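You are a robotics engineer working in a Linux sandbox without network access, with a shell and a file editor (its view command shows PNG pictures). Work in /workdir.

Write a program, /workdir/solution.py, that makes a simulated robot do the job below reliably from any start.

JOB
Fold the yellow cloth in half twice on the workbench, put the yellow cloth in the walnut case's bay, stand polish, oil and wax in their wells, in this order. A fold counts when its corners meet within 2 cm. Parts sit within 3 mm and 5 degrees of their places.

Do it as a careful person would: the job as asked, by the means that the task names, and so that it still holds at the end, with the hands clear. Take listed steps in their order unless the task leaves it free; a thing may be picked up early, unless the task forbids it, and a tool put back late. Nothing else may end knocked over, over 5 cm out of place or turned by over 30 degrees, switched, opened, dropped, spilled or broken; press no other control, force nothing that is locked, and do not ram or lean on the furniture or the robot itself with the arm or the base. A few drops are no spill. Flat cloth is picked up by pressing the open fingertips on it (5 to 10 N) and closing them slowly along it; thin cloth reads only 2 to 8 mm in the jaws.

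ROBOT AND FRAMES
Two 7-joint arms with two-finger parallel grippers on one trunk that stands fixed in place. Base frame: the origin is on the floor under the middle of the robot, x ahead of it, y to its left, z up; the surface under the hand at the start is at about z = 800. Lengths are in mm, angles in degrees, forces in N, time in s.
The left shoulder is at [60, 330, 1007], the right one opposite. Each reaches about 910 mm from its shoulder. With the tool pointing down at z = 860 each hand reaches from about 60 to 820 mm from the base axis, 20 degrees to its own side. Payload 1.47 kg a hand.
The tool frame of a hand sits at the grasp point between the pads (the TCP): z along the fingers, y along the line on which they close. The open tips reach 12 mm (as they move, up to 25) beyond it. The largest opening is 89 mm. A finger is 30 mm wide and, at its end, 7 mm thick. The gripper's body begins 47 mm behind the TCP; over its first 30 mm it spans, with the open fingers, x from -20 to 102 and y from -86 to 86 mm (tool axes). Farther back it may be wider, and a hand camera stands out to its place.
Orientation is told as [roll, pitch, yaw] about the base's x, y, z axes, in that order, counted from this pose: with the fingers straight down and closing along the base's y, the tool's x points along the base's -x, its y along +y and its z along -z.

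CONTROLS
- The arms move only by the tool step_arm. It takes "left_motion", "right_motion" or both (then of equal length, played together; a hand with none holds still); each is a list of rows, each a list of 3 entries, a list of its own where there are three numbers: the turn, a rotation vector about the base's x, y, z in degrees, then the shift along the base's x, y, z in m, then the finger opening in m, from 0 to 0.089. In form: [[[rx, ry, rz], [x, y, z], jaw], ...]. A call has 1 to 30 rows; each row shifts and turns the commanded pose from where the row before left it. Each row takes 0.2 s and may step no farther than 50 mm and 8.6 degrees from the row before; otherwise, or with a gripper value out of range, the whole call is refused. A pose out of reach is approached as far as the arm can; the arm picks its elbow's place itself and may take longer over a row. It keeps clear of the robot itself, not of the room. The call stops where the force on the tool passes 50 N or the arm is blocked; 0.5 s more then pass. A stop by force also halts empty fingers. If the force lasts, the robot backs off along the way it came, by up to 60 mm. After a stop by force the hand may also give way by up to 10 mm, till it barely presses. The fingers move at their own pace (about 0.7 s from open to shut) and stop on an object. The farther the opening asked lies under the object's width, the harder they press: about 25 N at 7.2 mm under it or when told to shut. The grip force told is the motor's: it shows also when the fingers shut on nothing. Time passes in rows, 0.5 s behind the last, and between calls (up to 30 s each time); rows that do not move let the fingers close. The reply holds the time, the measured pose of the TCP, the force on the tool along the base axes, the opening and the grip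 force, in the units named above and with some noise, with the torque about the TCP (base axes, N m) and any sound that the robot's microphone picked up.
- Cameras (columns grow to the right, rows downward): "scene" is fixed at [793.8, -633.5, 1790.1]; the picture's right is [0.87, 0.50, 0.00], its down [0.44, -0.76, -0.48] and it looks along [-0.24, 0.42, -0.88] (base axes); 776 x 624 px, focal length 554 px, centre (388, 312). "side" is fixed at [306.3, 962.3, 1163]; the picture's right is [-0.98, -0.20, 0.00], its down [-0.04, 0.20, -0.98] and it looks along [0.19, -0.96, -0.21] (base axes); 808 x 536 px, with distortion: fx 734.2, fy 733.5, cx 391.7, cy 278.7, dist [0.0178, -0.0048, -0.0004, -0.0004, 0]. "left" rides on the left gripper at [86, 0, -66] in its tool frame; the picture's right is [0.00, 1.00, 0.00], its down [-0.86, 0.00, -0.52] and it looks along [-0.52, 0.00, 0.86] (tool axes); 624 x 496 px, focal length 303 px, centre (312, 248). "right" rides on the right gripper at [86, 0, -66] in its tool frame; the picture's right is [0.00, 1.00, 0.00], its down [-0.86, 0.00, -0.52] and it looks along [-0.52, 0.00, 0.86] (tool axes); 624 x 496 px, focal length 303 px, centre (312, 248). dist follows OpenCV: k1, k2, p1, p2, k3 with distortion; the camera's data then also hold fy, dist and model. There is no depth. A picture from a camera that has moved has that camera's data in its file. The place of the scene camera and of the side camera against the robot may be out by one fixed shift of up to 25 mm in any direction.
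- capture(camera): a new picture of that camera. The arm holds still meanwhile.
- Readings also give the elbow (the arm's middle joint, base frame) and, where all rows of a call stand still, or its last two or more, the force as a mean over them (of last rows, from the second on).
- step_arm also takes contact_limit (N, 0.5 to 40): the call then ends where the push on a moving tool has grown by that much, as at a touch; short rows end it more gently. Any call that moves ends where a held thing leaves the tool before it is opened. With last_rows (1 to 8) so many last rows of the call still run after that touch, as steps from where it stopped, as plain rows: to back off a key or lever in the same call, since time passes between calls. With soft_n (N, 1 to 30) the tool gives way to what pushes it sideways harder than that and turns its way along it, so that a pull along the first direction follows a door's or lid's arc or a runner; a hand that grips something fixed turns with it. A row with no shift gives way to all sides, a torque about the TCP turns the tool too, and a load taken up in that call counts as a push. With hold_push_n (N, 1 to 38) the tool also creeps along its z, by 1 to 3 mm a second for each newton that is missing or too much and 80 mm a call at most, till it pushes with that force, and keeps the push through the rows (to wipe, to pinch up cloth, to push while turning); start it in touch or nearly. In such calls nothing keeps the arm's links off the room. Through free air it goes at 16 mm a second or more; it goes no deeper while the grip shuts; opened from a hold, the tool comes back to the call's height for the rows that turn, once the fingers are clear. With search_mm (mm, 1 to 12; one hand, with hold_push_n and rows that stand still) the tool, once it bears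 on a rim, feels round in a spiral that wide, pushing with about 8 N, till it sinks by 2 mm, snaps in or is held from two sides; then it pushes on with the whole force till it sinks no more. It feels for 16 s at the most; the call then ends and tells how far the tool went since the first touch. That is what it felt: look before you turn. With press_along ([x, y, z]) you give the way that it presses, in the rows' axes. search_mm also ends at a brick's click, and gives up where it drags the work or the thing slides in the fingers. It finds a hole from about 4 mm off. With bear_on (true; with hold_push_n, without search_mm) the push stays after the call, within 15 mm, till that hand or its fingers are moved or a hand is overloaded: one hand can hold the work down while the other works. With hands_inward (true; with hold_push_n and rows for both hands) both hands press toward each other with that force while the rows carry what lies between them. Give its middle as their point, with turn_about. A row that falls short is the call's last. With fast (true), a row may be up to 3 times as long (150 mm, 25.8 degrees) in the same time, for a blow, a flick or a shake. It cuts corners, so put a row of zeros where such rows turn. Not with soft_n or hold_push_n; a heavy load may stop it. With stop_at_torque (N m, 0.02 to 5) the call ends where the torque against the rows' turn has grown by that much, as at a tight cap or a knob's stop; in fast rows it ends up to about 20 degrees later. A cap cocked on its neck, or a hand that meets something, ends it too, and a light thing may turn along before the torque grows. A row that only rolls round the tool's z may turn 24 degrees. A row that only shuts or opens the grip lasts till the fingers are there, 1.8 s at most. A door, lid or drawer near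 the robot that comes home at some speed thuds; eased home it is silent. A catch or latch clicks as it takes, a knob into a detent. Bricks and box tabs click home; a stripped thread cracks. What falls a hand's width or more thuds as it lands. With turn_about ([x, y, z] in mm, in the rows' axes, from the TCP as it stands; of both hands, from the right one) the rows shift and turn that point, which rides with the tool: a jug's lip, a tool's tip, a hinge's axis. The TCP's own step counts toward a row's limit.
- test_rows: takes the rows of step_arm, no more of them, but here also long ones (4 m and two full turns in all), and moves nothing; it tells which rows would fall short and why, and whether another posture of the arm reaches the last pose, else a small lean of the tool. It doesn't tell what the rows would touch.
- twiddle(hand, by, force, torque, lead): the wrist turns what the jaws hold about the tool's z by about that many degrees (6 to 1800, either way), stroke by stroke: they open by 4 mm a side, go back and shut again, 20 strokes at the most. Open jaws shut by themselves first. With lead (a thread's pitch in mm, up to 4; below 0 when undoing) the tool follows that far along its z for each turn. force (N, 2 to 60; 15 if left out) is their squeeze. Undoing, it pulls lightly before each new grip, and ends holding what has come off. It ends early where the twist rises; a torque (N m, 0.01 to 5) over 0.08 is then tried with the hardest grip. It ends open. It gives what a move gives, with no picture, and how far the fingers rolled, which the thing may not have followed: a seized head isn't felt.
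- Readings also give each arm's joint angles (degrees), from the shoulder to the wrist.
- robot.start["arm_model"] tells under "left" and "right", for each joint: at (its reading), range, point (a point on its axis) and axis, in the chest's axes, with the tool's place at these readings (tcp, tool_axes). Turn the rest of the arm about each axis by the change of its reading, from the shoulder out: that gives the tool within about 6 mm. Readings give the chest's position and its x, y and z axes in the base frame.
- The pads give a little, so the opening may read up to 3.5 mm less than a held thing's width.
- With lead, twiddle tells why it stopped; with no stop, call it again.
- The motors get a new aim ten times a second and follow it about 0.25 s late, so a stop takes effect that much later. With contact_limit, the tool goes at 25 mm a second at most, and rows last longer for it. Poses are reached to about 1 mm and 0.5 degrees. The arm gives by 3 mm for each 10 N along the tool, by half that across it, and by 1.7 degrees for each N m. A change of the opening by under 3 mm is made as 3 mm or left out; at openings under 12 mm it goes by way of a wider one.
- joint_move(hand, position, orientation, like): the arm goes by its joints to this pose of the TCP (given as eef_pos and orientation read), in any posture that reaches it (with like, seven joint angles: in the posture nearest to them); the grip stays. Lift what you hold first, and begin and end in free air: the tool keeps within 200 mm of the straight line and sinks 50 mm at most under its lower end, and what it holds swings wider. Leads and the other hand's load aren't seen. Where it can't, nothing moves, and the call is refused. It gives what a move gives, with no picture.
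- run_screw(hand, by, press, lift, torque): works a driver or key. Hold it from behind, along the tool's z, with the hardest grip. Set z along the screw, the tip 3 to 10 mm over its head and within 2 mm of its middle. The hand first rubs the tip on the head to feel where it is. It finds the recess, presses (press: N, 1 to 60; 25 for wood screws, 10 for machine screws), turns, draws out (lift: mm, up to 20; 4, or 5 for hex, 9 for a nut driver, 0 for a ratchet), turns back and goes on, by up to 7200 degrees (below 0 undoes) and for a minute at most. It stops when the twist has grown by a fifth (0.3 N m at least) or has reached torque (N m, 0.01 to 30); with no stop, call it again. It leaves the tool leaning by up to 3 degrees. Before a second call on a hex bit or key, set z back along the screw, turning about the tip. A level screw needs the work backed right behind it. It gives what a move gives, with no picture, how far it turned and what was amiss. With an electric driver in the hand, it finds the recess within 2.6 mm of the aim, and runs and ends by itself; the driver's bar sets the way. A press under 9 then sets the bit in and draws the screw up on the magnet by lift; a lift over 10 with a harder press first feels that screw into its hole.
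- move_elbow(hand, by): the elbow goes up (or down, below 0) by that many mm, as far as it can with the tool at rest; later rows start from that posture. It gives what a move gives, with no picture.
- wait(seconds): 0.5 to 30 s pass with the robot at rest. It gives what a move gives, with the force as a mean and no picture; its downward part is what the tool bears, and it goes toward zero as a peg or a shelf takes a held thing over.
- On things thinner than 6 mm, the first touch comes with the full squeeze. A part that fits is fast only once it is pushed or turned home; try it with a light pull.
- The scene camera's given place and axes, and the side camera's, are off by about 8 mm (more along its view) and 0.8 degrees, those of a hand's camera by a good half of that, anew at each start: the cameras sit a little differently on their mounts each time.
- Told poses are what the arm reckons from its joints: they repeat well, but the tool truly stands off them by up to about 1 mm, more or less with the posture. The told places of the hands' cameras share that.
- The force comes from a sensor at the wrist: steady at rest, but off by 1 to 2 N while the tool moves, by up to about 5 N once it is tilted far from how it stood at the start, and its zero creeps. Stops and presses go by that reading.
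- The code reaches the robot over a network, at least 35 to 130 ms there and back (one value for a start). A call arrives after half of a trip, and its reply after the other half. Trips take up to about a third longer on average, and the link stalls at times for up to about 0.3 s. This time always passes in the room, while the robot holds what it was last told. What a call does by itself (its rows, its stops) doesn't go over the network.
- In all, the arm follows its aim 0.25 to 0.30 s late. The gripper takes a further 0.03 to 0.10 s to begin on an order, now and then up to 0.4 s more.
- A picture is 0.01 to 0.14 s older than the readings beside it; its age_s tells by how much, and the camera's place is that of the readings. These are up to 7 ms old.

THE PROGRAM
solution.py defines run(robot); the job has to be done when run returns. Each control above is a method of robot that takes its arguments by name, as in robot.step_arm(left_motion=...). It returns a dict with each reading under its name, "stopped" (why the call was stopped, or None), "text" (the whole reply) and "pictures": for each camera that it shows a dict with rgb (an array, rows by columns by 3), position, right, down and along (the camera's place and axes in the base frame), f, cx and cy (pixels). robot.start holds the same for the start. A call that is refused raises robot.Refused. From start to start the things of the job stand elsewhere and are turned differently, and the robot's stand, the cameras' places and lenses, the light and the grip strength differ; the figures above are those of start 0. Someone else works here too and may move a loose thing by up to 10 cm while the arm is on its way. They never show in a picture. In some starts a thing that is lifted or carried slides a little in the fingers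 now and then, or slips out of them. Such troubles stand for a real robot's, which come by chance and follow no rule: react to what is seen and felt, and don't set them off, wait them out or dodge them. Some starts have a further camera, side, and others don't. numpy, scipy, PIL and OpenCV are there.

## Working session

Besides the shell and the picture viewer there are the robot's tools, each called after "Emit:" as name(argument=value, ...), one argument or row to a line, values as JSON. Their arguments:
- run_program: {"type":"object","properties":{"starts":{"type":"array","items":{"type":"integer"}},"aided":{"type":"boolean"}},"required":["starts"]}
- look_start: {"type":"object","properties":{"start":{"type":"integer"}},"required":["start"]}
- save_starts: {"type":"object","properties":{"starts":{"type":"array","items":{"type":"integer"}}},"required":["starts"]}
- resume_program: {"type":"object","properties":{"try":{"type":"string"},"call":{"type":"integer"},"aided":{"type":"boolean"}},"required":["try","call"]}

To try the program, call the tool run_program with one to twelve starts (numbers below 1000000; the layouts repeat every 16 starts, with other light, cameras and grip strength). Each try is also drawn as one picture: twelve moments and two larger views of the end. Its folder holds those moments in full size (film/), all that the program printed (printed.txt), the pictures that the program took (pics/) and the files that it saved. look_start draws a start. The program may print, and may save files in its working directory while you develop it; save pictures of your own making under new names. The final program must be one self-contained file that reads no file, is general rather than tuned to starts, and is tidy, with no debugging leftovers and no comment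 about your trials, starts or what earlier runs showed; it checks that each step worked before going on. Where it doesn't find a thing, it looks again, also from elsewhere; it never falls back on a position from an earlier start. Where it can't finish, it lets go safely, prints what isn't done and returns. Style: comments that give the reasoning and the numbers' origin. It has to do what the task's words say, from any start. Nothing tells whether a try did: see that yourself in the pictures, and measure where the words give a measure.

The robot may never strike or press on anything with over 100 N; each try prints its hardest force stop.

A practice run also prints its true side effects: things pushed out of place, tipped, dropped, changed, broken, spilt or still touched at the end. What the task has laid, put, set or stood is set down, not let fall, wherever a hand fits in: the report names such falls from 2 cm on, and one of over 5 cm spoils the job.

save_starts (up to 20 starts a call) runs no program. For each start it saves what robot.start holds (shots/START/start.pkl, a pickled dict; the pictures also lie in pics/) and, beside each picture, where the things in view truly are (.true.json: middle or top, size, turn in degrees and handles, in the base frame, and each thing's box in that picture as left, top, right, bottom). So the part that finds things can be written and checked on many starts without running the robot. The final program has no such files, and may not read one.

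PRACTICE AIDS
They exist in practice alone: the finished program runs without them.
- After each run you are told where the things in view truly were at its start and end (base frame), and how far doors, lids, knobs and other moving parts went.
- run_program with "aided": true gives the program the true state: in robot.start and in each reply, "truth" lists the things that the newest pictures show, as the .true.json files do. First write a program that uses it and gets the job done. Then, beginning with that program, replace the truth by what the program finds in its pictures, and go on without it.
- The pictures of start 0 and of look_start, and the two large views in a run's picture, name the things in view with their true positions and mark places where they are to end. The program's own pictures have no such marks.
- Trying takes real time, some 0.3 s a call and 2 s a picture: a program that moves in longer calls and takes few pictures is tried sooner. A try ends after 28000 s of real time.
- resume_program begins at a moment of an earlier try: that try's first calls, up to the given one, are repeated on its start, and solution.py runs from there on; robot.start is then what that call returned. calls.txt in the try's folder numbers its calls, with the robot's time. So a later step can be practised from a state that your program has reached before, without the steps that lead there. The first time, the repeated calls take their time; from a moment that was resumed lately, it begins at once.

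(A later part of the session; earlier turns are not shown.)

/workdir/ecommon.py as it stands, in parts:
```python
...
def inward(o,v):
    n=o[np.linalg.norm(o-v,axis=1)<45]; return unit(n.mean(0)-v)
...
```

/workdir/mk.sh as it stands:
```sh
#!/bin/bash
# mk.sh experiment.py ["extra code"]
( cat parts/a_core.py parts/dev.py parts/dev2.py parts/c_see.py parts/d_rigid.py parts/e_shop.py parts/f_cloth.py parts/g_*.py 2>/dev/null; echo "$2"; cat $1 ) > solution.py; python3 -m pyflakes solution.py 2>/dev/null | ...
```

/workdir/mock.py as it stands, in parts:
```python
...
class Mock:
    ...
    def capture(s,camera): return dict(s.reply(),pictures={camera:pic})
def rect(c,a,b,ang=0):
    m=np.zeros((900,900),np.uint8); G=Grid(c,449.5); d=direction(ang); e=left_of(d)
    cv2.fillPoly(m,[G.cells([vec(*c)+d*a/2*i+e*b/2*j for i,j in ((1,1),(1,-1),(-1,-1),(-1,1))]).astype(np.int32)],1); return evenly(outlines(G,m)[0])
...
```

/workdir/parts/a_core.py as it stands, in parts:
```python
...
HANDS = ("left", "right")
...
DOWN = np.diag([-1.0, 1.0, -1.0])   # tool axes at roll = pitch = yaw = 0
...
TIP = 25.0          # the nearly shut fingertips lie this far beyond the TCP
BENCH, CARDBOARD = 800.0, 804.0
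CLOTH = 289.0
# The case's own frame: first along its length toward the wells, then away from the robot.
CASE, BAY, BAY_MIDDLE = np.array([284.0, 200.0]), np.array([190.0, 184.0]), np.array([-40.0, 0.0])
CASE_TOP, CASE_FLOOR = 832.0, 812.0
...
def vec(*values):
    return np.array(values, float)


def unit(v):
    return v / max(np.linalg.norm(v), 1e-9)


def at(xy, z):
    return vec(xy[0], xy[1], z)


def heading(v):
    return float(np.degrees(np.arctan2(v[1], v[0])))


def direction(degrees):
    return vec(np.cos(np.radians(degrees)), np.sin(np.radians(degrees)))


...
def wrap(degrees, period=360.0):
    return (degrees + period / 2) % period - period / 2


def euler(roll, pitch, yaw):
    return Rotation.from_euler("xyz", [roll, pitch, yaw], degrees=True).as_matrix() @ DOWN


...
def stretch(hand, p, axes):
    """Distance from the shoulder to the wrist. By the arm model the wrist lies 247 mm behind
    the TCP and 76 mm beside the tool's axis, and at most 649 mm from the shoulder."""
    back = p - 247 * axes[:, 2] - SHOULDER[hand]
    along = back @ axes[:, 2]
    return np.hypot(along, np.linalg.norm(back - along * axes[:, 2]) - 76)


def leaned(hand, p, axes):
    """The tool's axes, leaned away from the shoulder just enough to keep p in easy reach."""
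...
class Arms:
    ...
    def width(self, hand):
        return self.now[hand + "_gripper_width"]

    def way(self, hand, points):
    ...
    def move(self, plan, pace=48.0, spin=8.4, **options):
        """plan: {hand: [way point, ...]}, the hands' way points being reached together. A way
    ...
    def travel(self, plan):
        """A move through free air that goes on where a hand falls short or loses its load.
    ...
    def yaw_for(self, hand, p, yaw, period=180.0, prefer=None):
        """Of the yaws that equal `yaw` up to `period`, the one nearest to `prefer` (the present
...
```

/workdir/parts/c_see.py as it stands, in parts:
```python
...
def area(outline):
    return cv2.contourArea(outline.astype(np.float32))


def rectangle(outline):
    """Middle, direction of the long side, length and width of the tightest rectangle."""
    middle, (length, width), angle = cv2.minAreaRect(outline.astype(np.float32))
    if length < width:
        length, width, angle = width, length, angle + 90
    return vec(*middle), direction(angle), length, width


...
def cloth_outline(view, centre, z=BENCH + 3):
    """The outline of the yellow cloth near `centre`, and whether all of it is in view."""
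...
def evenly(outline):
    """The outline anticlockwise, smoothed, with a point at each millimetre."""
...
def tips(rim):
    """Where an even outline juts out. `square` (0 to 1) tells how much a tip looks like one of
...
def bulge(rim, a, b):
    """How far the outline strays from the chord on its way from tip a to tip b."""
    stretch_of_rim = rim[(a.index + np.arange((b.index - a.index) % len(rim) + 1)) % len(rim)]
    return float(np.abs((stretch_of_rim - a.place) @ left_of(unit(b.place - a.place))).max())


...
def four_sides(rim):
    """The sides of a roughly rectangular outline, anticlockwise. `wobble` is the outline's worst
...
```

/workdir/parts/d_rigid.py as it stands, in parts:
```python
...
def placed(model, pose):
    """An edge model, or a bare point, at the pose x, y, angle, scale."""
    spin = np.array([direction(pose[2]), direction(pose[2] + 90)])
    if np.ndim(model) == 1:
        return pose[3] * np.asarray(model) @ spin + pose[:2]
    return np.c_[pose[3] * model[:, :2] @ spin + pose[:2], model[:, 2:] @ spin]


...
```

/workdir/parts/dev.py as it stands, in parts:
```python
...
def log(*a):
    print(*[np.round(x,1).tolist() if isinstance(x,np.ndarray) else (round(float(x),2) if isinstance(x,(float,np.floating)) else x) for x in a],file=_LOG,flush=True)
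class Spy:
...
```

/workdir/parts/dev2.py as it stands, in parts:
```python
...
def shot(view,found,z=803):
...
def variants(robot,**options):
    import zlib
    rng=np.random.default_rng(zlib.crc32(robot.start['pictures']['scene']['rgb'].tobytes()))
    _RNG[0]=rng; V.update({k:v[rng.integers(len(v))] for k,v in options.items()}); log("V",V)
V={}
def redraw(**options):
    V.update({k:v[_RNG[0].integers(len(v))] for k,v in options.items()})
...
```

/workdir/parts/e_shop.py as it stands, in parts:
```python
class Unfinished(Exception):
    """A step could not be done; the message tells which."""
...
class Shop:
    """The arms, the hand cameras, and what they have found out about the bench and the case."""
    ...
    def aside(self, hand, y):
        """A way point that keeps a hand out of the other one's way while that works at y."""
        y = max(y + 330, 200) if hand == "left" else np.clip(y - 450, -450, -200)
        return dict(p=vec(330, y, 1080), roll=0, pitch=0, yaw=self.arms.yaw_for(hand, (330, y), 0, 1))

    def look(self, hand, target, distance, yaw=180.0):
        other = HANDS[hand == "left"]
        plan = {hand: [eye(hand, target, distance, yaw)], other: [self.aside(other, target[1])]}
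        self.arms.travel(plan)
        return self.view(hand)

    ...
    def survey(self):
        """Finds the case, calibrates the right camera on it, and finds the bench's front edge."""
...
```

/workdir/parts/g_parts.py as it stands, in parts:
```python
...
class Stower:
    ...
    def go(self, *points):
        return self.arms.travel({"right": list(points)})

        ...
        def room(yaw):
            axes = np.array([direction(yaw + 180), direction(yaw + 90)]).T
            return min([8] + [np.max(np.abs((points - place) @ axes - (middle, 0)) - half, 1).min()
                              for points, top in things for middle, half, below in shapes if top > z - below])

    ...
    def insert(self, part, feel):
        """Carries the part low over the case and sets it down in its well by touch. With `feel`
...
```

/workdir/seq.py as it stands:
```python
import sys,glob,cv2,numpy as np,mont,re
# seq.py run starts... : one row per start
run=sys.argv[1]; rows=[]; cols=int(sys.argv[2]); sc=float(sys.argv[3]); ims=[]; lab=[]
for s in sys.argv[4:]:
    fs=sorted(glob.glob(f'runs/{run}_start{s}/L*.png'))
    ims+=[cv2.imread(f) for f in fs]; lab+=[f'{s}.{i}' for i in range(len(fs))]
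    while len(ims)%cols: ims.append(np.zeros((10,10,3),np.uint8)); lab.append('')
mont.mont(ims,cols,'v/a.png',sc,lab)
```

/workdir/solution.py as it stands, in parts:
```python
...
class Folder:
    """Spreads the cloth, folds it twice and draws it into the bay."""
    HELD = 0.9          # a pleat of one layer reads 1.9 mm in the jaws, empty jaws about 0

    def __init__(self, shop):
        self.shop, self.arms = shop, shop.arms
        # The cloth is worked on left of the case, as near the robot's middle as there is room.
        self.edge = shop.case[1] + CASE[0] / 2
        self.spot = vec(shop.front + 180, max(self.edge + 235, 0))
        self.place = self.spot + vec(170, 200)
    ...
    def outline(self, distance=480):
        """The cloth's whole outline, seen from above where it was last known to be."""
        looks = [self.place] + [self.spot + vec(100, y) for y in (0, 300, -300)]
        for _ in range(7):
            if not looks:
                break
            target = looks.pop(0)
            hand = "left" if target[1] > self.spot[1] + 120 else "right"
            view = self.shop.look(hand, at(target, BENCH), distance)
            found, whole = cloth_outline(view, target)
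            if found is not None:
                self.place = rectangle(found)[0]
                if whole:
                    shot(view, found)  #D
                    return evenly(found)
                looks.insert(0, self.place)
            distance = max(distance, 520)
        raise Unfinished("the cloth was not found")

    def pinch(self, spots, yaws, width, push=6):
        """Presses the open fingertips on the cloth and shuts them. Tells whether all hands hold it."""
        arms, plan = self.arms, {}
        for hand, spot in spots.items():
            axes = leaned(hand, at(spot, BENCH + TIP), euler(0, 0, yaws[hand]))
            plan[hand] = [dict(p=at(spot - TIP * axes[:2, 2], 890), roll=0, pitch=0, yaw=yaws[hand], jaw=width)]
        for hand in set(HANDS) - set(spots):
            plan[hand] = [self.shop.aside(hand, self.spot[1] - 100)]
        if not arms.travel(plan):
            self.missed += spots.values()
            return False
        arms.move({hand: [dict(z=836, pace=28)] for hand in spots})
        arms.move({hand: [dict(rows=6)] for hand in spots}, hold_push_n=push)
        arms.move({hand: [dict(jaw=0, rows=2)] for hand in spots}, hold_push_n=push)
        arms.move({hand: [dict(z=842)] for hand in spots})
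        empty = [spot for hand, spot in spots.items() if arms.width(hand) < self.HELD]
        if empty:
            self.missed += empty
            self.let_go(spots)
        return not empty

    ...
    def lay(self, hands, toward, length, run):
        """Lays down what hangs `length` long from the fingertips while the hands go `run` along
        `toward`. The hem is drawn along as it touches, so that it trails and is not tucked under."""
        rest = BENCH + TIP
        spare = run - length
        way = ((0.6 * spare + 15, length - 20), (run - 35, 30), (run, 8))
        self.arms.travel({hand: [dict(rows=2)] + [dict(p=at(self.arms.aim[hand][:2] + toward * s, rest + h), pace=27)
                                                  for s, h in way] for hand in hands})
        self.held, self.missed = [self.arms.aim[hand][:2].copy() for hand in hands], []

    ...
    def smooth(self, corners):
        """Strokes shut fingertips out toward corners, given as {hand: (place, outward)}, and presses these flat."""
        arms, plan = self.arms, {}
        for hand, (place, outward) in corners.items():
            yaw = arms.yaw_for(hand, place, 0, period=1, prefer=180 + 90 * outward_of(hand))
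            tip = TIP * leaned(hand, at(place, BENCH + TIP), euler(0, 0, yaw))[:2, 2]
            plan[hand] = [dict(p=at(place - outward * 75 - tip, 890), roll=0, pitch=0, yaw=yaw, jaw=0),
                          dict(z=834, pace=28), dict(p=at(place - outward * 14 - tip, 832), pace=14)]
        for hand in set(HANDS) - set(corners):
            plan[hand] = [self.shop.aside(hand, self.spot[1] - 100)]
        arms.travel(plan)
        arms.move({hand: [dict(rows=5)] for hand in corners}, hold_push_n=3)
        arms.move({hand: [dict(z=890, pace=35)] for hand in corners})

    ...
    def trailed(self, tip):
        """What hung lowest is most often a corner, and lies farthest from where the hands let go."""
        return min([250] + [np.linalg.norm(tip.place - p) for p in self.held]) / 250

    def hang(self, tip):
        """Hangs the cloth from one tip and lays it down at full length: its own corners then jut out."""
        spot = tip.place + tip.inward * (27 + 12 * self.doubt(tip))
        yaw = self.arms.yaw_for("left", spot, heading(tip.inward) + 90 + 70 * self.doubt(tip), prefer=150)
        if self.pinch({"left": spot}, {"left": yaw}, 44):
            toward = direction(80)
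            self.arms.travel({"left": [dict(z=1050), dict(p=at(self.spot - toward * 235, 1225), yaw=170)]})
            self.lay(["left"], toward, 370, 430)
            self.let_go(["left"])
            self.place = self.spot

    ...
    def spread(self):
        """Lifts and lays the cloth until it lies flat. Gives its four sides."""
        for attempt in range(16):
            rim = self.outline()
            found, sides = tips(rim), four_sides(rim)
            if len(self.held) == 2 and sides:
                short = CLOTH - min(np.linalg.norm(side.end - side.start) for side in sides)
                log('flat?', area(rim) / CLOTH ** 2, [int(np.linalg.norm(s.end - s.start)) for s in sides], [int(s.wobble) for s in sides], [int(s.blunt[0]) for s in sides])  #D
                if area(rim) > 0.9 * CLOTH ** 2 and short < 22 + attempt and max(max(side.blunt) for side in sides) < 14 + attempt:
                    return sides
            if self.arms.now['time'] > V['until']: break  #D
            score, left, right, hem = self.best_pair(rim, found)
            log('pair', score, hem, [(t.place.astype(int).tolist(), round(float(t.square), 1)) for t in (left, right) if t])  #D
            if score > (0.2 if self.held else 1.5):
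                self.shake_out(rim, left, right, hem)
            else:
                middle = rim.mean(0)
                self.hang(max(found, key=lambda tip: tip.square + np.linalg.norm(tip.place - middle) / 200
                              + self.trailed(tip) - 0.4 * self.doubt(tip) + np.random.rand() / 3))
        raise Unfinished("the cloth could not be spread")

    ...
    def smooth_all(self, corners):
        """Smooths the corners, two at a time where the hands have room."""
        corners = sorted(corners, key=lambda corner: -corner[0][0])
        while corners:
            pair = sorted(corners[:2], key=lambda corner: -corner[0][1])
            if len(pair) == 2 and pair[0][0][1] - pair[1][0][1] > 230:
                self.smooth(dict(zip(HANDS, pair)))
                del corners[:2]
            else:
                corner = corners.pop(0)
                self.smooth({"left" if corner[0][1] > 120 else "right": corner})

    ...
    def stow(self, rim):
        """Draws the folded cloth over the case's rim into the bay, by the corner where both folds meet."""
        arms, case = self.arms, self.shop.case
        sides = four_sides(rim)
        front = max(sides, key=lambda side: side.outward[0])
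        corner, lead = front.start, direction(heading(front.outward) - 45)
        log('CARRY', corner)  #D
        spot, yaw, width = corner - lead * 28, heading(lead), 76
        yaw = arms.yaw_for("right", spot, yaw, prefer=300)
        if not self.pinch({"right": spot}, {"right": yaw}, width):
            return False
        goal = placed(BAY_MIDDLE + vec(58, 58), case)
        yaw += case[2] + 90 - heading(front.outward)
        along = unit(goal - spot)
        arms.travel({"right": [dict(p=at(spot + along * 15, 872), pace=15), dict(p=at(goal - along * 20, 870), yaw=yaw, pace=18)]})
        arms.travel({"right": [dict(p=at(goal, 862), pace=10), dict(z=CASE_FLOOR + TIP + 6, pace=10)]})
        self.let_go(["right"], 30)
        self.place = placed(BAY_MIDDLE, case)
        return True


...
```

View /workdir/v/a.png

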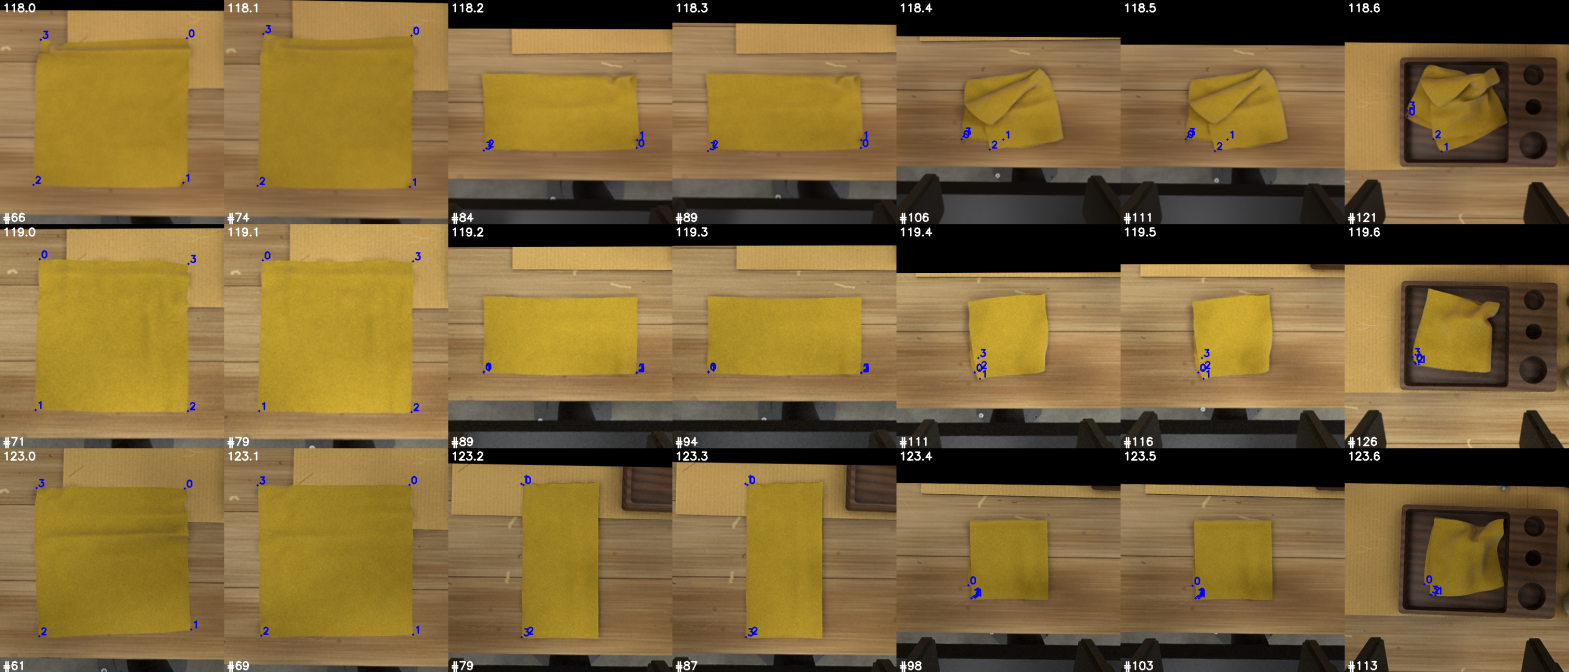

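```bash
cd /workdir; for s in 113 116 118 119 120 123; do echo == $s; grep -E "^(flat|ROUND|LAY|pair|unfin|Unfin)" runs/018_start$s/log.txt | cut -c1-90 | sed 's/\[[-0-9., ]*\] \[[-0-9., ]*\]$//' | tr '\n' '|' | sed 's/|flat/\nflat/g; s/pair [^|]*|//g'; echo; done; grep -A14 "ROUND True T press" runs/018_start112/log.txt | cut -c1-175 | head -14;  python3 seq.py 018 9 0.4 113 116 120
```

```text
== 113
ROUND False D fwd |LAY -1.0
flat? 0.6 [294, 115, 308, 288] |ROUND False D press |LAY 1.0
flat? 0.75 [260, 219, 257, 259] |ROUND False R press 
flat? 0.72 [270, 263, 185, 267] |ROUND False T fwd |LAY -1.0
flat? 0.73 [237, 238, 246, 266] |ROUND False D press |LAY 1.0
flat? 0.68 [218, 221, 258, 265] |unfinished Traceback (most recent call last):|
== 116
ROUND False T fwd |ROUND False T press |LAY 1.0
flat? 0.34 [150, 305, 177, 172] |ROUND False D press 
flat? 0.35 [166, 309, 153, 177] |ROUND False T press |LAY -1.0
flat? 0.4 [209, 337, 206, 64] |ROUND False R fwd |LAY 1.0
flat? 0.48 [314, 362, 0, 237] |ROUND False R press |LAY -1.0
flat? 0.47 [291, 290, 50, 281] |unfinished Traceback (most recent call last):|
== 118
ROUND False D fwd |LAY -1.0
flat? 0.78 [196, 292, 253, 289] |ROUND True T fwd |LAY 1.0
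flat? 0.91 [253, 292, 267, 291] |ROUND True T press |LAY -1.0
flat? 0.86 [233, 293, 259, 290] |ROUND True D fwd |LAY 1.0
flat? 0.97 [271, 291, 289, 293] |
== 119
ROUND False R press |ROUND False R fwd |LAY 1.0
flat? 0.67 [169, 272, 272, 257] |ROUND False D press |LAY -1.0
flat? 0.84 [256, 255, 264, 283] |ROUND True T press |LAY 1.0
flat? 1.0 [288, 294, 289, 283] |
== 120
ROUND False T press |LAY -1.0
flat? 0.72 [211, 255, 232, 300] |ROUND False R fwd 
flat? 0.69 [201, 256, 227, 300] |ROUND False T press |LAY 1.0
flat? 0.78 [207, 293, 251, 281] |ROUND True T fwd |LAY -1.0
flat? 0.86 [233, 290, 263, 293] |ROUND False T fwd |LAY 1.0
flat? 0.85 [226, 291, 264, 292] |unfinished Traceback (most recent call last):|
== 123
ROUND False R fwd |LAY 1.0
flat? 0.62 [184, 292, 193, 260] |ROUND False T press |LAY -1.0
flat? 0.92 [284, 291, 244, 294] |ROUND True T fwd |LAY 1.0
flat? 0.98 [288, 292, 276, 291] |
ROUND True T press [459.7, 171.8] [456.5, -53.5]
#76 t=179.0(3s) l[459.3, 172.9, 889.9] [0, 0, -90] F[0.0, -0.6, 0.1] w42.0 g0| r[456.0, -53.0, 891.8] [0, 0, 89] F[0.2, 0.0, -0.2] w44.4 g0| 
#77 t=180.0(3s) l[459.2, 172.1, 835.4] [0, 0, -91] F[0.2, 0.2, 0.1] w42.0 g0| r[457.1, -53.8, 837.7] [0, 0, 89] F[0.2, -0.2, -0.1] w44.4 g0| 
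#78 t=181.8(7s) l[459.9, 173.8, 825.5] [0, 0, -91] F[-0.1, 2.9, 4.4] w42.3 g0| r[457.7, -53.1, 828.4] [0, 0, 89] F[0.5, -1.1, 6.1] w44.9 g1| 
#79 t=184.2(12s) l[459.8, 173.4, 826.9] [0, 0, -90] F[0.7, 1.1, 4.4] w2.0 g23| r[453.8, -52.0, 829.8] [0, 0, 89] F[-5.7, -0.2, 6.5] w2.0 g24| 
#80 t=185.8(7s) l[459.2, 172.5, 843.9] [0, 0, -91] F[0.1, 0.0, 0.0] w2.0 g24| r[456.8, -54.1, 843.9] [0, 0, 89] F[0.0, -0.1, -0.6] w2.0 g23| 
#81 t=190.3(17s) l[172.3, 176.0, 1109.0] [0, 0, -90] F[0.2, 0.0, -0.1] w2.0 g24| r[172.0, -50.0, 1110.1] [0, 0, 90] F[0.4, -0.1, -0.5] w2.0 g24| 
LAY 1.0
#82 t=195.8(23s) l[507.0, 176.1, 832.4] [0, 0, -90] F[0.2, -0.7, 1.8] w2.0 g24| r[506.6, -50.2, 834.3] [0, 0, 90] F[0.5, -0.2, 1.3] w2.0 g24| 
#83 t=196.8(4s) l[499.2, 175.9, 829.3] [0, 0, -90] F[0.1, -0.4, 1.7] w2.0 g24| r[499.4, -49.8, 832.4] [0, 0, 90] F[0.9, 0.1, 1.7] w2.0 g24| 
#84 t=198.2(6s) l[499.3, 175.7, 828.2] [0, 0, -90] F[0.4, -1.0, 2.5] w2.0 g24| r[499.7, -49.4, 832.1] [0, 0, 90] F[0.2, 0.0, 3.9] w2.0 g24| 
#85 t=199.6(7s) l[521.5, 175.9, 825.2] [0, 0, -90] F[0.1, -0.1, 0.4] w49.6 g0| r[521.7, -50.3, 829.9] [0, 0, 90] F[-0.1, 0.1, -0.4] w50.0 g0| 
#86 t=200.8(3s) l[521.3, 176.5, 902.3] [0, 0, -90] F[0.1, -0.3, -0.1] w49.6 g0| r[521.9, -50.8, 902.9] [0, 0, 90] F[0.0, -0.3, -0.5] w50.0 g0| 
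#87 t=204.5(6s) l[330.5, 392.3, 1081.0] [0, 0, -90] F[0.1, -0.3, 0.2] w49.6 g0| r[319.2, 64.2, 1192.0] [0, 17, 180] F[1.1, -0.8, -1.2] w88.7 g0| 
```

View /workdir/v/a.png

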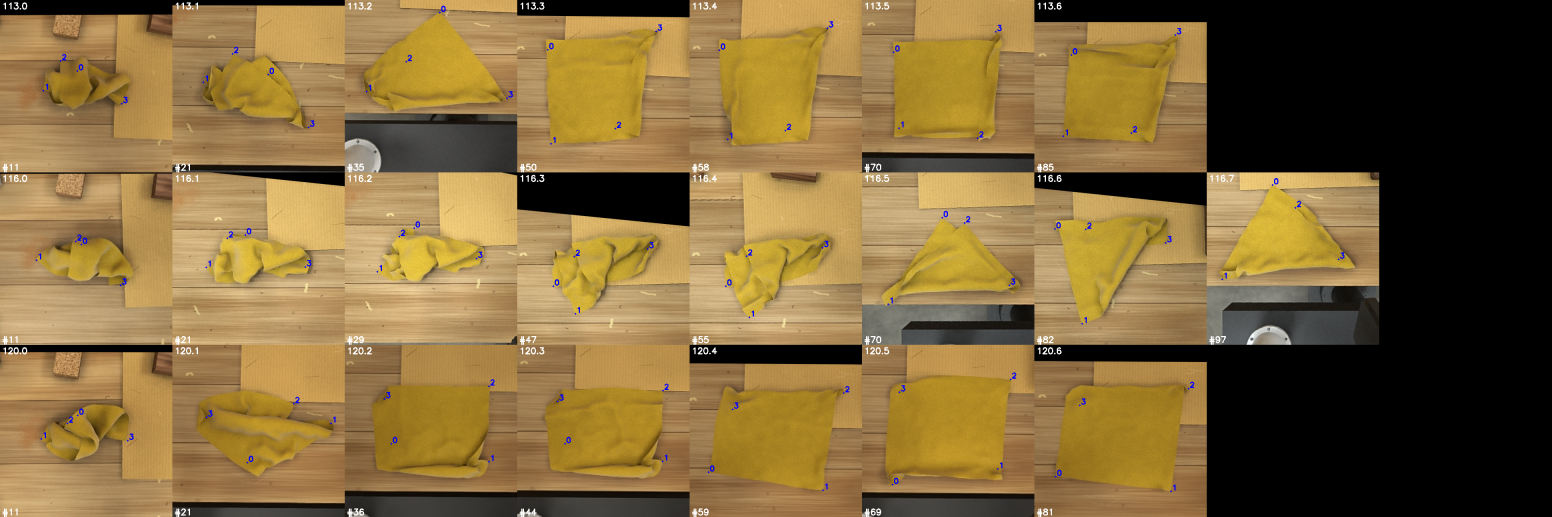

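```bash
cd /workdir; cp parts/f_cloth.py old/f_cloth_018.py; cat > parts/f_cloth.py <<'E'


def outward_of(hand):
    return 1 if hand == "left" else -1


def span(side):
    return np.linalg.norm(side.end - side.start)


def corners_of(sides):
    """Each corner's place, and the direction in which it points."""
    return [(sides[k].start, unit(sides[k].outward + sides[k - 1].outward)) for k in range(4)]


def strain(spots):
    """By how many millimetres upright hands would have to overreach to get to these spots."""
    return sum(max(stretch(hand, at(spot, REST), DOWN) - 630, 0) for hand, spot in spots.items())


class Folder:
    """Spreads the cloth, folds it twice and draws it into the bay."""
    HELD = 0.9          # a pleat of one layer reads 1.9 mm in the jaws, empty jaws about 0

    def __init__(self, shop):
        self.shop, self.arms = shop, shop.arms
        # The cloth is worked on left of the case, as near the robot's middle as there is room.
        self.edge = shop.case[1] + CASE[0] / 2
        self.spot = vec(shop.front + 180, max(self.edge + 235, 0))
        self.place = self.spot + vec(170, 200)
        self.held, self.missed = [], []     # where the hands last let go, and where they got no hold
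        self.chance = np.random.default_rng(0)

    def outline(self, distance=480):
        """The cloth's whole outline, seen from above where it was last known to be."""
        looks, partial = [self.place] + [self.spot + vec(100, y) for y in (0, 300, -300)], None
        for _ in range(7):
            if not looks:
                break
            target = looks.pop(0)
            hand = "left" if target[1] > self.spot[1] + 120 else "right"
            view = self.shop.look(hand, at(target, BENCH), distance)
            found, whole = cloth_outline(view, target)
            if found is not None:
                self.place = rectangle(found)[0]
                if whole or partial is not None and distance > 520:
                    shot(view, found)  #D
                    return evenly(found)
                looks.insert(0, self.place)
                partial = found
            distance = 520 if distance < 520 else 540
        raise Unfinished("the cloth was not found")

    def reach_down(self, plan):
        """Moves the hands that are named, and keeps the other one out of their way."""
        idle = {hand: [self.shop.aside(hand, self.spot[1] - 100)] for hand in HANDS if hand not in plan}
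        return self.arms.travel({**plan, **idle})

    @staticmethod
    def above(hand, spot, yaw):
        """Where the TCP has to be for the fingertips to come down on a spot."""
        return spot - TIP * leaned(hand, at(spot, REST), euler(0, 0, yaw))[:2, 2]

    def pinch(self, spots, yaws, width, push=6):
        """Presses the open fingertips on the cloth and shuts them. Tells whether all hands hold it."""
        arms = self.arms
        if not self.reach_down({hand: [dict(p=at(self.above(hand, spot, yaws[hand]), 890), roll=0, pitch=0,
                                            yaw=yaws[hand], jaw=width)] for hand, spot in spots.items()}):
            self.missed += spots.values()
            return False
        arms.move({hand: [dict(z=836, pace=28)] for hand in spots})
        arms.move({hand: [dict(rows=6)] for hand in spots}, hold_push_n=push)
        arms.move({hand: [dict(jaw=0, rows=2)] for hand in spots}, hold_push_n=push)
        arms.move({hand: [dict(z=842)] for hand in spots})
        empty = [spot for hand, spot in spots.items() if arms.width(hand) < self.HELD]
        if empty:
            self.missed += empty
            self.let_go(spots)
        return not empty

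    def let_go(self, hands, jaw=36):
        self.arms.move({hand: [dict(jaw=jaw), dict(z=self.arms.aim[hand][2] + 75, pace=38)] for hand in hands})

    def swing(self, middle, z):
        """Brings both hands up to z, then side by side about `middle`. They keep their distance
        and turn with the line between them."""
        left, right = (self.arms.aim[hand] for hand in HANDS)
        start, between = (left[:2] + right[:2]) / 2, left[:2] - right[:2]
        angle, half = wrap(90 - heading(between)), np.linalg.norm(between) / 2
        legs = 1 + int(abs(angle) / 15)
        self.arms.travel({hand: [dict(z=z, pace=40)] + [
            dict(p=at(start + (middle - start) * t + outward_of(hand) * half * direction(heading(between) + angle * t), z),
                 yaw=self.arms.aim[hand][5] + angle * t, pace=40) for t in np.arange(1, legs + 1) / legs]
            for hand in HANDS})

    def sweep(self, hands, toward, way):
        """Takes the hands through (distance along `toward`, height of the fingertips) pairs."""
        self.arms.travel({hand: [dict(rows=2)] + [dict(p=at(self.arms.aim[hand][:2] + toward * s, REST + h), pace=28)
                                                  for s, h in way] for hand in hands})
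        self.held, self.missed = [self.arms.aim[hand][:2].copy() for hand in hands], []

    def lay(self, hands, toward, length, run, height=8):
        """Lays down what hangs `length` long from the fingertips while the hands go `run` along
        `toward`. The hem is drawn along as it touches, so that it trails and is not tucked under."""
        self.sweep(hands, toward, ((0.6 * (run - length) + 15, length - 20), (run - 35, height + 22), (run, height)))

    def draw_on(self, hands, length, run, height=8):
        """Lowers what hangs `length` long from the fingertips in front of the bench, and draws it
        `run` far on over the edge. The edge combs out corners that are turned under."""
        high = length - 70
        self.sweep(hands, vec(1, 0), ((0, high), (high + GAP, max(0.2 * high + 12, height)), (run, height)))

    def smooth(self, corners):
        """Strokes shut fingertips out toward corners, given as {hand: (place, outward)}, and presses these flat."""
        arms, plan = self.arms, {}
        for hand, (place, outward) in corners.items():
            yaw = arms.yaw_for(hand, place, 0, period=1, prefer=180 + 90 * outward_of(hand))
            end = self.above(hand, place - outward * 14, yaw)
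            plan[hand] = [dict(p=at(end - outward * 60, 890), roll=0, pitch=0, yaw=yaw, jaw=0),
                          dict(z=834, pace=28), dict(p=at(end, 832), pace=14)]
        self.reach_down(plan)
        arms.move({hand: [dict(rows=5)] for hand in corners}, hold_push_n=3)
        arms.move({hand: [dict(z=890, pace=35)] for hand in corners})

    def smooth_all(self, corners):
        """Smooths the corners, two at a time where the hands have room."""
        corners = sorted(corners, key=lambda corner: -corner[0][0])
        while corners:
            pair = sorted(corners[:2], key=lambda corner: -corner[0][1])
            if len(pair) == 2 and pair[0][0][1] - pair[1][0][1] > 230:
                self.smooth(dict(zip(HANDS, pair)))
                del corners[:2]
            else:
                corner = corners.pop(0)
                self.smooth({"left" if corner[0][1] > 120 else "right": corner})

    def doubt(self, place):
        return sum(np.linalg.norm(place - spot) < 60 for spot in self.missed)

    def trailed(self, place):
        """What hung lowest is most often a corner, and lies farthest from where the hands let go."""
        return min([250] + [np.linalg.norm(place - p) for p in self.held]) / 250

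    def hang(self, tip):
        """Hangs the cloth from one tip and lays it down at full length: its own corners then jut out."""
        doubt = self.doubt(tip.place)
        spot = tip.place + tip.inward * (27 + 12 * doubt)
        yaw = self.arms.yaw_for("left", spot, heading(tip.inward) + 90 + 70 * doubt, prefer=150)
        if self.pinch({"left": spot}, {"left": yaw}, 44):
            toward = direction(80)
            self.arms.travel({"left": [dict(z=1050), dict(p=at(self.spot - toward * 235, 1225), yaw=170)]})
            self.lay(["left"], toward, 370, 430)
            self.let_go(["left"])
            self.place = self.spot

    def shake_out(self, spots, outward, tail, is_hem):
        """Lifts the cloth by two spots, beyond which `tail` mm of it lie `outward`, and lays it down."""
        arms = self.arms
        redraw(back=[12, 25], end=['iron', 'iron', 'open'])  #D
        line = 90 + wrap(heading(spots["left"] - spots["right"]) - 90)
        yaws = {hand: arms.yaw_for(hand, spots[hand], line, prefer=line + flip) for hand, flip in zip(HANDS, (180, 0))}
        log('ROUND', is_hem, tail, V['back'], V['end'], int(line))  #D
        if not self.pinch(spots, yaws, 36):
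            return
        # The side that was lifted leads, so the cloth keeps its face and the tail is not turned over.
        onward = outward @ direction(line - 90) > 0
        toward, length = vec(1 if onward else -1, 0), CLOTH - tail if is_hem else 300
        back, height = V['back'], tail - 6
        start = self.shop.front + (-GAP if onward else 400)
        run = GAP + length + 50 if onward else 350
        self.swing(vec(start, self.spot[1]), REST + length + 25)
        if not is_hem:
            slack = (390 - arms.aim["left"][1] + arms.aim["right"][1]) / 2
            arms.move({hand: [dict(p=arms.aim[hand][:3] + vec(0, outward_of(hand) * slack, 0), pace=10)]
                       for hand in HANDS}, contact_limit=3)
            arms.move({hand: [dict(p=arms.aim[hand][:3] - vec(0, outward_of(hand) * 4, 0))] for hand in HANDS})
        log('LAY', toward[0])  #D
        if onward:
            self.draw_on(HANDS, length, run, height)
        else:
            self.lay(HANDS, toward, length, run, height)
        # The tail lands on a move backward, so that it trails too. Then the fingers open while they
        # press, the reverse of a pinch, and draw the pleat and the slack flat.
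        arms.move({hand: [dict(p=at(arms.aim[hand][:2] - toward * back, 833), pace=8)] for hand in HANDS})
        if V['end'] == 'iron' and is_hem:
            arms.move({hand: [dict(rows=5)] for hand in HANDS}, hold_push_n=5)
            arms.move({hand: [dict(p=arms.aim[hand][:3] + at(toward * 20, -1.5), jaw=40, rows=5),
                              dict(p=arms.aim[hand][:3] + at(toward * (back + 32), -1.5), pace=9)] for hand in HANDS}, hold_push_n=5)
            arms.move({hand: [dict(z=900, pace=38)] for hand in HANDS})
        else:
            self.let_go(HANDS)
        self.place = self.spot

    def best_tips(self, rim, found, stale):
        """The two tips most likely to be neighbouring corners of the cloth: their score, the hands'
        spots, and which way the cloth ends. The longer nothing was gained, the more chance decides."""
        pairs = [(0.0, None, None)]
        for ends in itertools.combinations(sorted(found, key=lambda tip: -tip.place[1]), 2):
            # Deep in a square tip two corners may lie on one another; a pinch there takes the upper.
            spots = {hand: tip.place + tip.inward * (33 + 10 * self.doubt(tip.place) + stale * self.chance.uniform(0, 10))
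                     for hand, tip in zip(HANDS, ends)}
            between, apart = spots["left"] - spots["right"], np.linalg.norm(ends[0].place - ends[1].place)
            # Side by side the hands need 115 mm; one behind the other, a camera points inward.
            if apart > 420 or np.linalg.norm(between) < (120 if 70 < heading(between) < 135 else 195):
                continue
            off = min(bulge(rim, *ends), bulge(rim, *ends[::-1]))
            score = (sum(tip.square + 0.5 * self.trailed(tip.place) - 0.5 * self.doubt(tip.place) for tip in ends)
                     + 0.8 * np.exp(-((apart - 280) / 35) ** 2) - min(off, 90) / 150 - strain(spots) / 60
                     + (0.2 + 0.5 * stale) * self.chance.random())
            pairs.append((score, spots, sum(spots.values()) / 2 - rim.mean(0)))
        return max(pairs, key=lambda pair: pair[0])

    def best_hem(self, sides, tail, stale):
        """Of a nearly open cloth, the hands' spots at the side to lift it by, and that side's outward.
        A flap drops open only where it hangs lowest, so this is a whole side across from the faults."""
        options = []
        for side, across in zip(sides, sides[2:] + sides[:2]):
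            along = unit(side.end - side.start)
            ends = [side.end - along * 27, side.start + along * 27]
            near = side.outward[0] < -0.7
            spots = {hand: end - side.outward * (tail + 8 * self.doubt(end))
                     for hand, end in zip(HANDS, ends[::-1] if near else ends)}
            score = (-abs(span(side) - CLOTH) / 15 - side.wobble / 8 + (sum(across.blunt) - sum(side.blunt)) / 15
                     + sum(0.7 * self.trailed(end) - self.doubt(end) for end in ends) - 0.4 * near
                     - strain(spots) / 40 + (0.2 + 0.5 * stale) * self.chance.random())
            options.append((score, spots, side.outward))
        return max(options, key=lambda option: option[0])[1:]

    def spread(self):
        """Lifts, lays and smooths the cloth until it lies flat. Gives its four sides."""
        best, stale, smoothed = 0.0, 0, False
        for attempt in range(30):
            rim = self.outline()
            sides, share = four_sides(rim), area(rim) / CLOTH ** 2
            stale = 0 if share > best + 0.03 else min(stale + 1, 3)
            best = max(best, share)
            nearly_open = sides and share > 0.7 and min(map(span, sides)) > 190 and max(side.wobble for side in sides) < 22
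            if sides: log('flat?', share, [int(span(s)) for s in sides], [int(s.wobble) for s in sides], [int(s.blunt[0]) for s in sides])  #D
            if nearly_open and share > 0.93:
                short, blunt = CLOTH - min(map(span, sides)), max(side.blunt[0] for side in sides)
                if max(short, blunt) < (6 + attempt / 2 if smoothed else 4.5):
                    return sides
                if short < 24 and blunt < 17 and not smoothed:
                    log('SMOOTHING')  #D
                    self.smooth_all(corners_of(sides))
                    smoothed = True
                    continue
            smoothed = False
            if self.arms.now['time'] > V['until']:  #D
                if share > 0.88 and nearly_open: return sides  #D
                if self.arms.now['time'] > V['until'] + 60: break  #D
            if nearly_open:
                redraw(tail=[30, 41, 41, 55])  #D
                self.shake_out(*self.best_hem(sides, V['tail'], stale), V['tail'], True)
                continue
            found = tips(rim)
            score, spots, outward = self.best_tips(rim, found, stale)
            if score > (0.2 if self.held else 1.5):
                self.shake_out(spots, outward, 30, False)
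            else:
                middle = rim.mean(0)
                self.hang(max(found, key=lambda tip: tip.square + np.linalg.norm(tip.place - middle) / 200 + self.trailed(tip.place)
                              - 0.4 * self.doubt(tip.place) + self.chance.random() / 3))
        raise Unfinished("the cloth could not be spread")

    def fold_once(self, sides):
        """Lifts the cloth by the middles of its left and right hem, so that both halves hang, and
        draws them onto the bench together."""
        spots = {}
        for hand in HANDS:
            side = max(sides, key=lambda side: outward_of(hand) * side.outward[1])
            spots[hand] = (side.start + side.end) / 2 - side.outward * 18
        line = heading(spots["left"] - spots["right"])
        log('M1')  #D
        if not self.pinch(spots, {hand: self.arms.yaw_for(hand, spots[hand], line, prefer=line + flip)
                                  for hand, flip in zip(HANDS, (180, 0))}, 40):
            return False
        self.swing(vec(self.shop.front - GAP, max(self.edge + 130, 0)), 985)
        self.draw_on(HANDS, 130, GAP + 185)
        self.let_go(HANDS)
        self.place = np.mean(self.held, 0) - vec(60, 0)
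        return True

    def fold_again(self, sides):
        """Lifts the folded cloth by the middle of its fold. With the hand leaned by 45 degrees both
        halves hang flat against each other, the four corners together at the bottom."""
        arms, fold = self.arms, max(sides, key=lambda side: side.outward[0])
        redraw(c2=[(36, 13), (44, 13), (36, 8)], lean=[38, 45, 52])  #D
        log('C2', dict(V))  #D
        spot = (fold.start + fold.end) / 2 - fold.outward * V['c2'][1]
        if not self.pinch({"right": spot}, {"right": heading(fold.outward) + 180}, V['c2'][0]):
            return False
        # It is laid down on the line of the bay's diagonal.
        goal = placed(BAY_MIDDLE + vec(58, 58), self.shop.case)
        y = goal[1] + goal[0] - self.shop.front - 190
        arms.travel({"right": [dict(p=at(spot - fold.outward * 15, 920), pace=20),
                               dict(p=at(spot - fold.outward * 70, 1045), pitch=V['lean'], pace=25),
                               dict(p=vec(self.shop.front - GAP, y - 18, 1045), yaw=270, pace=30), dict(rows=2)]})
        self.shop.robot.capture(camera='scene')  #D
        self.draw_on(["right"], 190, GAP + 212)
        self.let_go(["right"])
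        self.place = vec(self.shop.front + 125, y)
        return True

    def stow(self, sides):
        """Draws the folded cloth over the case's rim into the bay, by the corner where both folds meet."""
        arms, case = self.arms, self.shop.case
        corner, lead = max(corners_of(sides), key=lambda corner: corner[1] @ direction(-20))
        log('CARRY', corner)  #D
        spot = corner - lead * 28
        yaw = arms.yaw_for("right", spot, heading(lead), prefer=200)
        if not self.pinch({"right": spot}, {"right": yaw}, 76):
            return False
        goal = placed(BAY_MIDDLE + vec(56, 56), case)
        yaw += case[2] + 45 - heading(lead)
        along = unit(goal - spot)
        arms.travel({"right": [dict(p=at(spot + along * 15, 872), pace=15), dict(p=at(spot + along * 120, 870), yaw=yaw, pace=18),
                               dict(p=at(goal - along * 20, 870), pace=18)]})
        arms.travel({"right": [dict(p=at(goal, 862), pace=10), dict(z=CASE_FLOOR + TIP + 6, pace=10)]})
        self.let_go(["right"], 30)
        self.place = placed(BAY_MIDDLE, case)
        return True
E
python3 - <<'E'
p='parts/a_core.py'; s=open(p).read()
s=s.replace("CLOTH = 289.0\n","REST = BENCH + TIP  # the TCP's height when the fingertips touch the bench\nCLOTH = 289.0\nGAP = 30.0          # the hanging cloth, some 30 mm thick, is lowered this far in front of the bench\n"); open(p,'w').write(s)
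E
cat > x3.py <<'E'
def run(robot):
    robot=SPY[0]=Spy(robot)
    variants(robot,until=[290])
    shop=Shop(robot); shop.survey(); f=Folder(shop)
    try:
        sides=f.spread()
        if f.fold_once(sides):
            log('FOLD1'); sides=four_sides(f.outline(380))
            if f.fold_again(sides):
                log('FOLD2'); sides=four_sides(f.outline(320))
                log('SMOOTH2'); f.smooth_all([min(corners_of(sides),key=lambda c:c[0][0])])
                if f.stow(four_sides(f.outline(320))):
                    log('STOWED'); v=shop.look('right',at(f.place,812),300); shot(v,np.array([f.place+d for d in ((50,50),(-50,50),(-50,-50),(50,-50))]),816)
    except Exception as e:
        import traceback; log('unfinished',traceback.format_exc())
E
cat > m1.py <<'E'
f=Folder(shop); rim=rect(f.spot,289,289,5)
for i in range(14):
    sc,sp,out=f.best_tips(rim,tips(rim),3); f.shake_out(sp,out,30,False); f.held=[]
    f.shake_out(*f.best_hem(four_sides(rim),41,3),41,True); f.held=[]
f.hang(tips(rim)[0]); f.smooth_all(corners_of(four_sides(rim)))
f.fold_once(four_sides(rim))
print(f.fold_again(four_sides(rect((380,0),147,289))))
f.smooth_all(corners_of(four_sides(rect((380,0),289,147)))[:2])
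f.stow(four_sides(rect(f.place,147,147,45)))
E
./mk.sh x3.py; python3 mock.py m1.py; grep -A9 -m1 "ROUND True.* 1[0-9][0-9]$" /tmp/mock/log.txt | sed 's/F\[[^]]*\]//g' | cut -c1-150;  grep -A9 -m1 "ROUND True.* [0-9]$" /tmp/mock/log.txt | sed 's/F\[[^]]*\]//g' | cut -c1-150; sed -n '/^C2/,$p' /tmp/mock/log.txt | sed 's/F\[[^]]*\]//g' | cut -c1-150
```

```text
True
ROUND True 41 12 iron 185
#13 t=29.1(0s) l[254.1, 156.1, 890.0] [0, 0, -175]  w36.0 g0| r[488.3, 177.2, 890.0] [0, 0, -175]  w36.0 g0|  
#14 t=30.0(0s) l[254.1, 156.1, 836.0] [0, 0, -175]  w36.0 g0| r[488.3, 177.2, 836.0] [0, 0, -175]  w36.0 g0|  
#15 t=31.7(0s) l[254.1, 156.1, 836.0] [0, 0, -175]  w36.0 g0| r[488.3, 177.2, 836.0] [0, 0, -175]  w36.0 g0|  
#16 t=32.6(0s) l[254.1, 156.1, 836.0] [0, 0, -175]  w4.0 g0| r[488.3, 177.2, 836.0] [0, 0, -175]  w4.0 g0|  
#17 t=33.3(0s) l[254.1, 156.1, 845.6] [0, 0, -175]  w4.0 g0| r[488.3, 177.2, 845.6] [0, 0, -175]  w4.0 g0|  
#18 t=38.2(0s) l[170.0, 180.6, 1098.0] [0, 0, 90]  w4.0 g0| r[170.0, -54.6, 1098.0] [0, 0, 90]  w4.0 g0|  
LAY 1.0
#19 t=42.7(0s) l[498.0, 180.6, 860.0] [0, 0, 90]  w4.0 g0| r[498.0, -54.6, 860.0] [0, 0, 90]  w4.0 g0|  
#20 t=44.0(0s) l[486.0, 180.6, 833.0] [0, 0, 90]  w4.0 g0| r[486.0, -54.6, 833.0] [0, 0, 90]  w4.0 g0|  
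ROUND True 41 25 iron 5
#35 t=74.7(0s) l[506.8, -29.1, 890.0] [0, 0, -175]  w36.0 g0| r[272.7, -50.2, 890.0] [0, 0, -175]  w36.0 g0|  
#36 t=75.6(0s) l[506.8, -29.1, 836.0] [0, 0, -175]  w36.0 g0| r[272.7, -50.2, 836.0] [0, 0, -175]  w36.0 g0|  
#37 t=77.3(0s) l[506.8, -29.1, 836.0] [0, 0, -175]  w36.0 g0| r[272.7, -50.2, 836.0] [0, 0, -175]  w36.0 g0|  
#38 t=78.2(0s) l[506.8, -29.1, 836.0] [0, 0, -175]  w4.0 g0| r[272.7, -50.2, 836.0] [0, 0, -175]  w4.0 g0|  
#39 t=78.9(0s) l[506.8, -29.1, 845.6] [0, 0, -175]  w4.0 g0| r[272.7, -50.2, 845.6] [0, 0, -175]  w4.0 g0|  
#40 t=83.2(0s) l[170.0, 180.5, 1098.0] [0, 0, -90]  w4.0 g0| r[170.0, -54.5, 1098.0] [0, 0, -90]  w4.0 g0|  
LAY 1.0
#41 t=87.7(0s) l[498.0, 180.5, 860.0] [0, 0, -90]  w4.0 g0| r[498.0, -54.5, 860.0] [0, 0, -90]  w4.0 g0|  
#42 t=89.2(0s) l[473.0, 180.5, 833.0] [0, 0, -90]  w4.0 g0| r[473.0, -54.5, 833.0] [0, 0, -90]  w4.0 g0|  
C2 {'until': 0, 'back': 12, 'end': 'open', 'c2': (36, 8), 'lean': 52}
#322 t=640.4(0s) l[330.0, 293.0, 1080.0] [0, 0, -90]  w36.0 g0| r[445.5, 0.0, 890.0] [0, 0, 180]  w36.0 g0|  
#323 t=641.3(0s) r[445.5, 0.0, 836.0] [0, 0, 180]  w36.0 g0|  
#324 t=643.0(0s) r[445.5, 0.0, 836.0] [0, 0, 180]  w36.0 g0|  
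#325 t=643.9(0s) r[445.5, 0.0, 836.0] [0, 0, 180]  w4.0 g0|  
#326 t=644.6(0s) r[445.5, 0.0, 845.6] [0, 0, 180]  w4.0 g0|  
#327 t=649.9(0s) r[170.0, -126.6, 1045.0] [0, 52, -90]  w4.0 g0|  
#328 cap scene
#329 t=653.8(0s) r[412.0, -126.6, 833.0] [0, 52, -90]  w4.0 g0|  
#330 t=654.9(0s) r[412.0, -126.6, 908.0] [0, 52, -90]  w36.0 g0|  
#331 t=661.4(0s) l[330.0, 293.0, 1080.0] [0, 0, -90]  w36.0 g0| r[514.6, -63.6, 832.0] [0, 0, 90]  w4.0 g0|  
#332 t=662.9(0s) r[514.6, -63.6, 832.0] [0, 0, 90]  w4.0 g0|  
#333 t=663.8(0s) r[514.6, -63.6, 891.8] [0, 0, 90]  w4.0 g0|  
#334 t=666.1(0s) l[330.0, 293.0, 1080.0] [0, 0, -90]  w36.0 g0| r[514.6, 63.6, 833.8] [0, 0, 90]  w4.0 g0|  
#335 t=667.6(0s) r[514.6, 63.6, 833.8] [0, 0, 90]  w4.0 g0|  
#336 t=668.5(0s) r[514.6, 63.6, 891.8] [0, 0, 90]  w4.0 g0|  
CARRY [429.5, -108.2]
#337 t=671.2(0s) l[330.0, 293.0, 1080.0] [0, 0, -90]  w36.0 g0| r[401.5, -108.1, 891.8] [0, 0, 180]  w76.0 g0|  
#338 t=672.1(0s) r[401.5, -108.1, 837.8] [0, 0, 180]  w76.0 g0|  
#339 t=673.8(0s) r[401.5, -108.1, 837.8] [0, 0, 180]  w76.0 g0|  
#340 t=674.7(0s) r[401.5, -108.1, 837.8] [0, 0, 180]  w4.0 g0|  
#341 t=675.4(0s) r[401.5, -108.1, 845.6] [0, 0, 180]  w4.0 g0|  
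#342 t=679.7(0s) r[599.7, -317.5, 870.0] [0, 0, 133]  w4.0 g0|  
#343 t=681.2(0s) r[613.4, -332.0, 843.0] [0, 0, 133]  w4.0 g0|  
#344 t=682.3(0s) r[613.4, -332.0, 918.0] [0, 0, 133]  w30.0 g0|  
```

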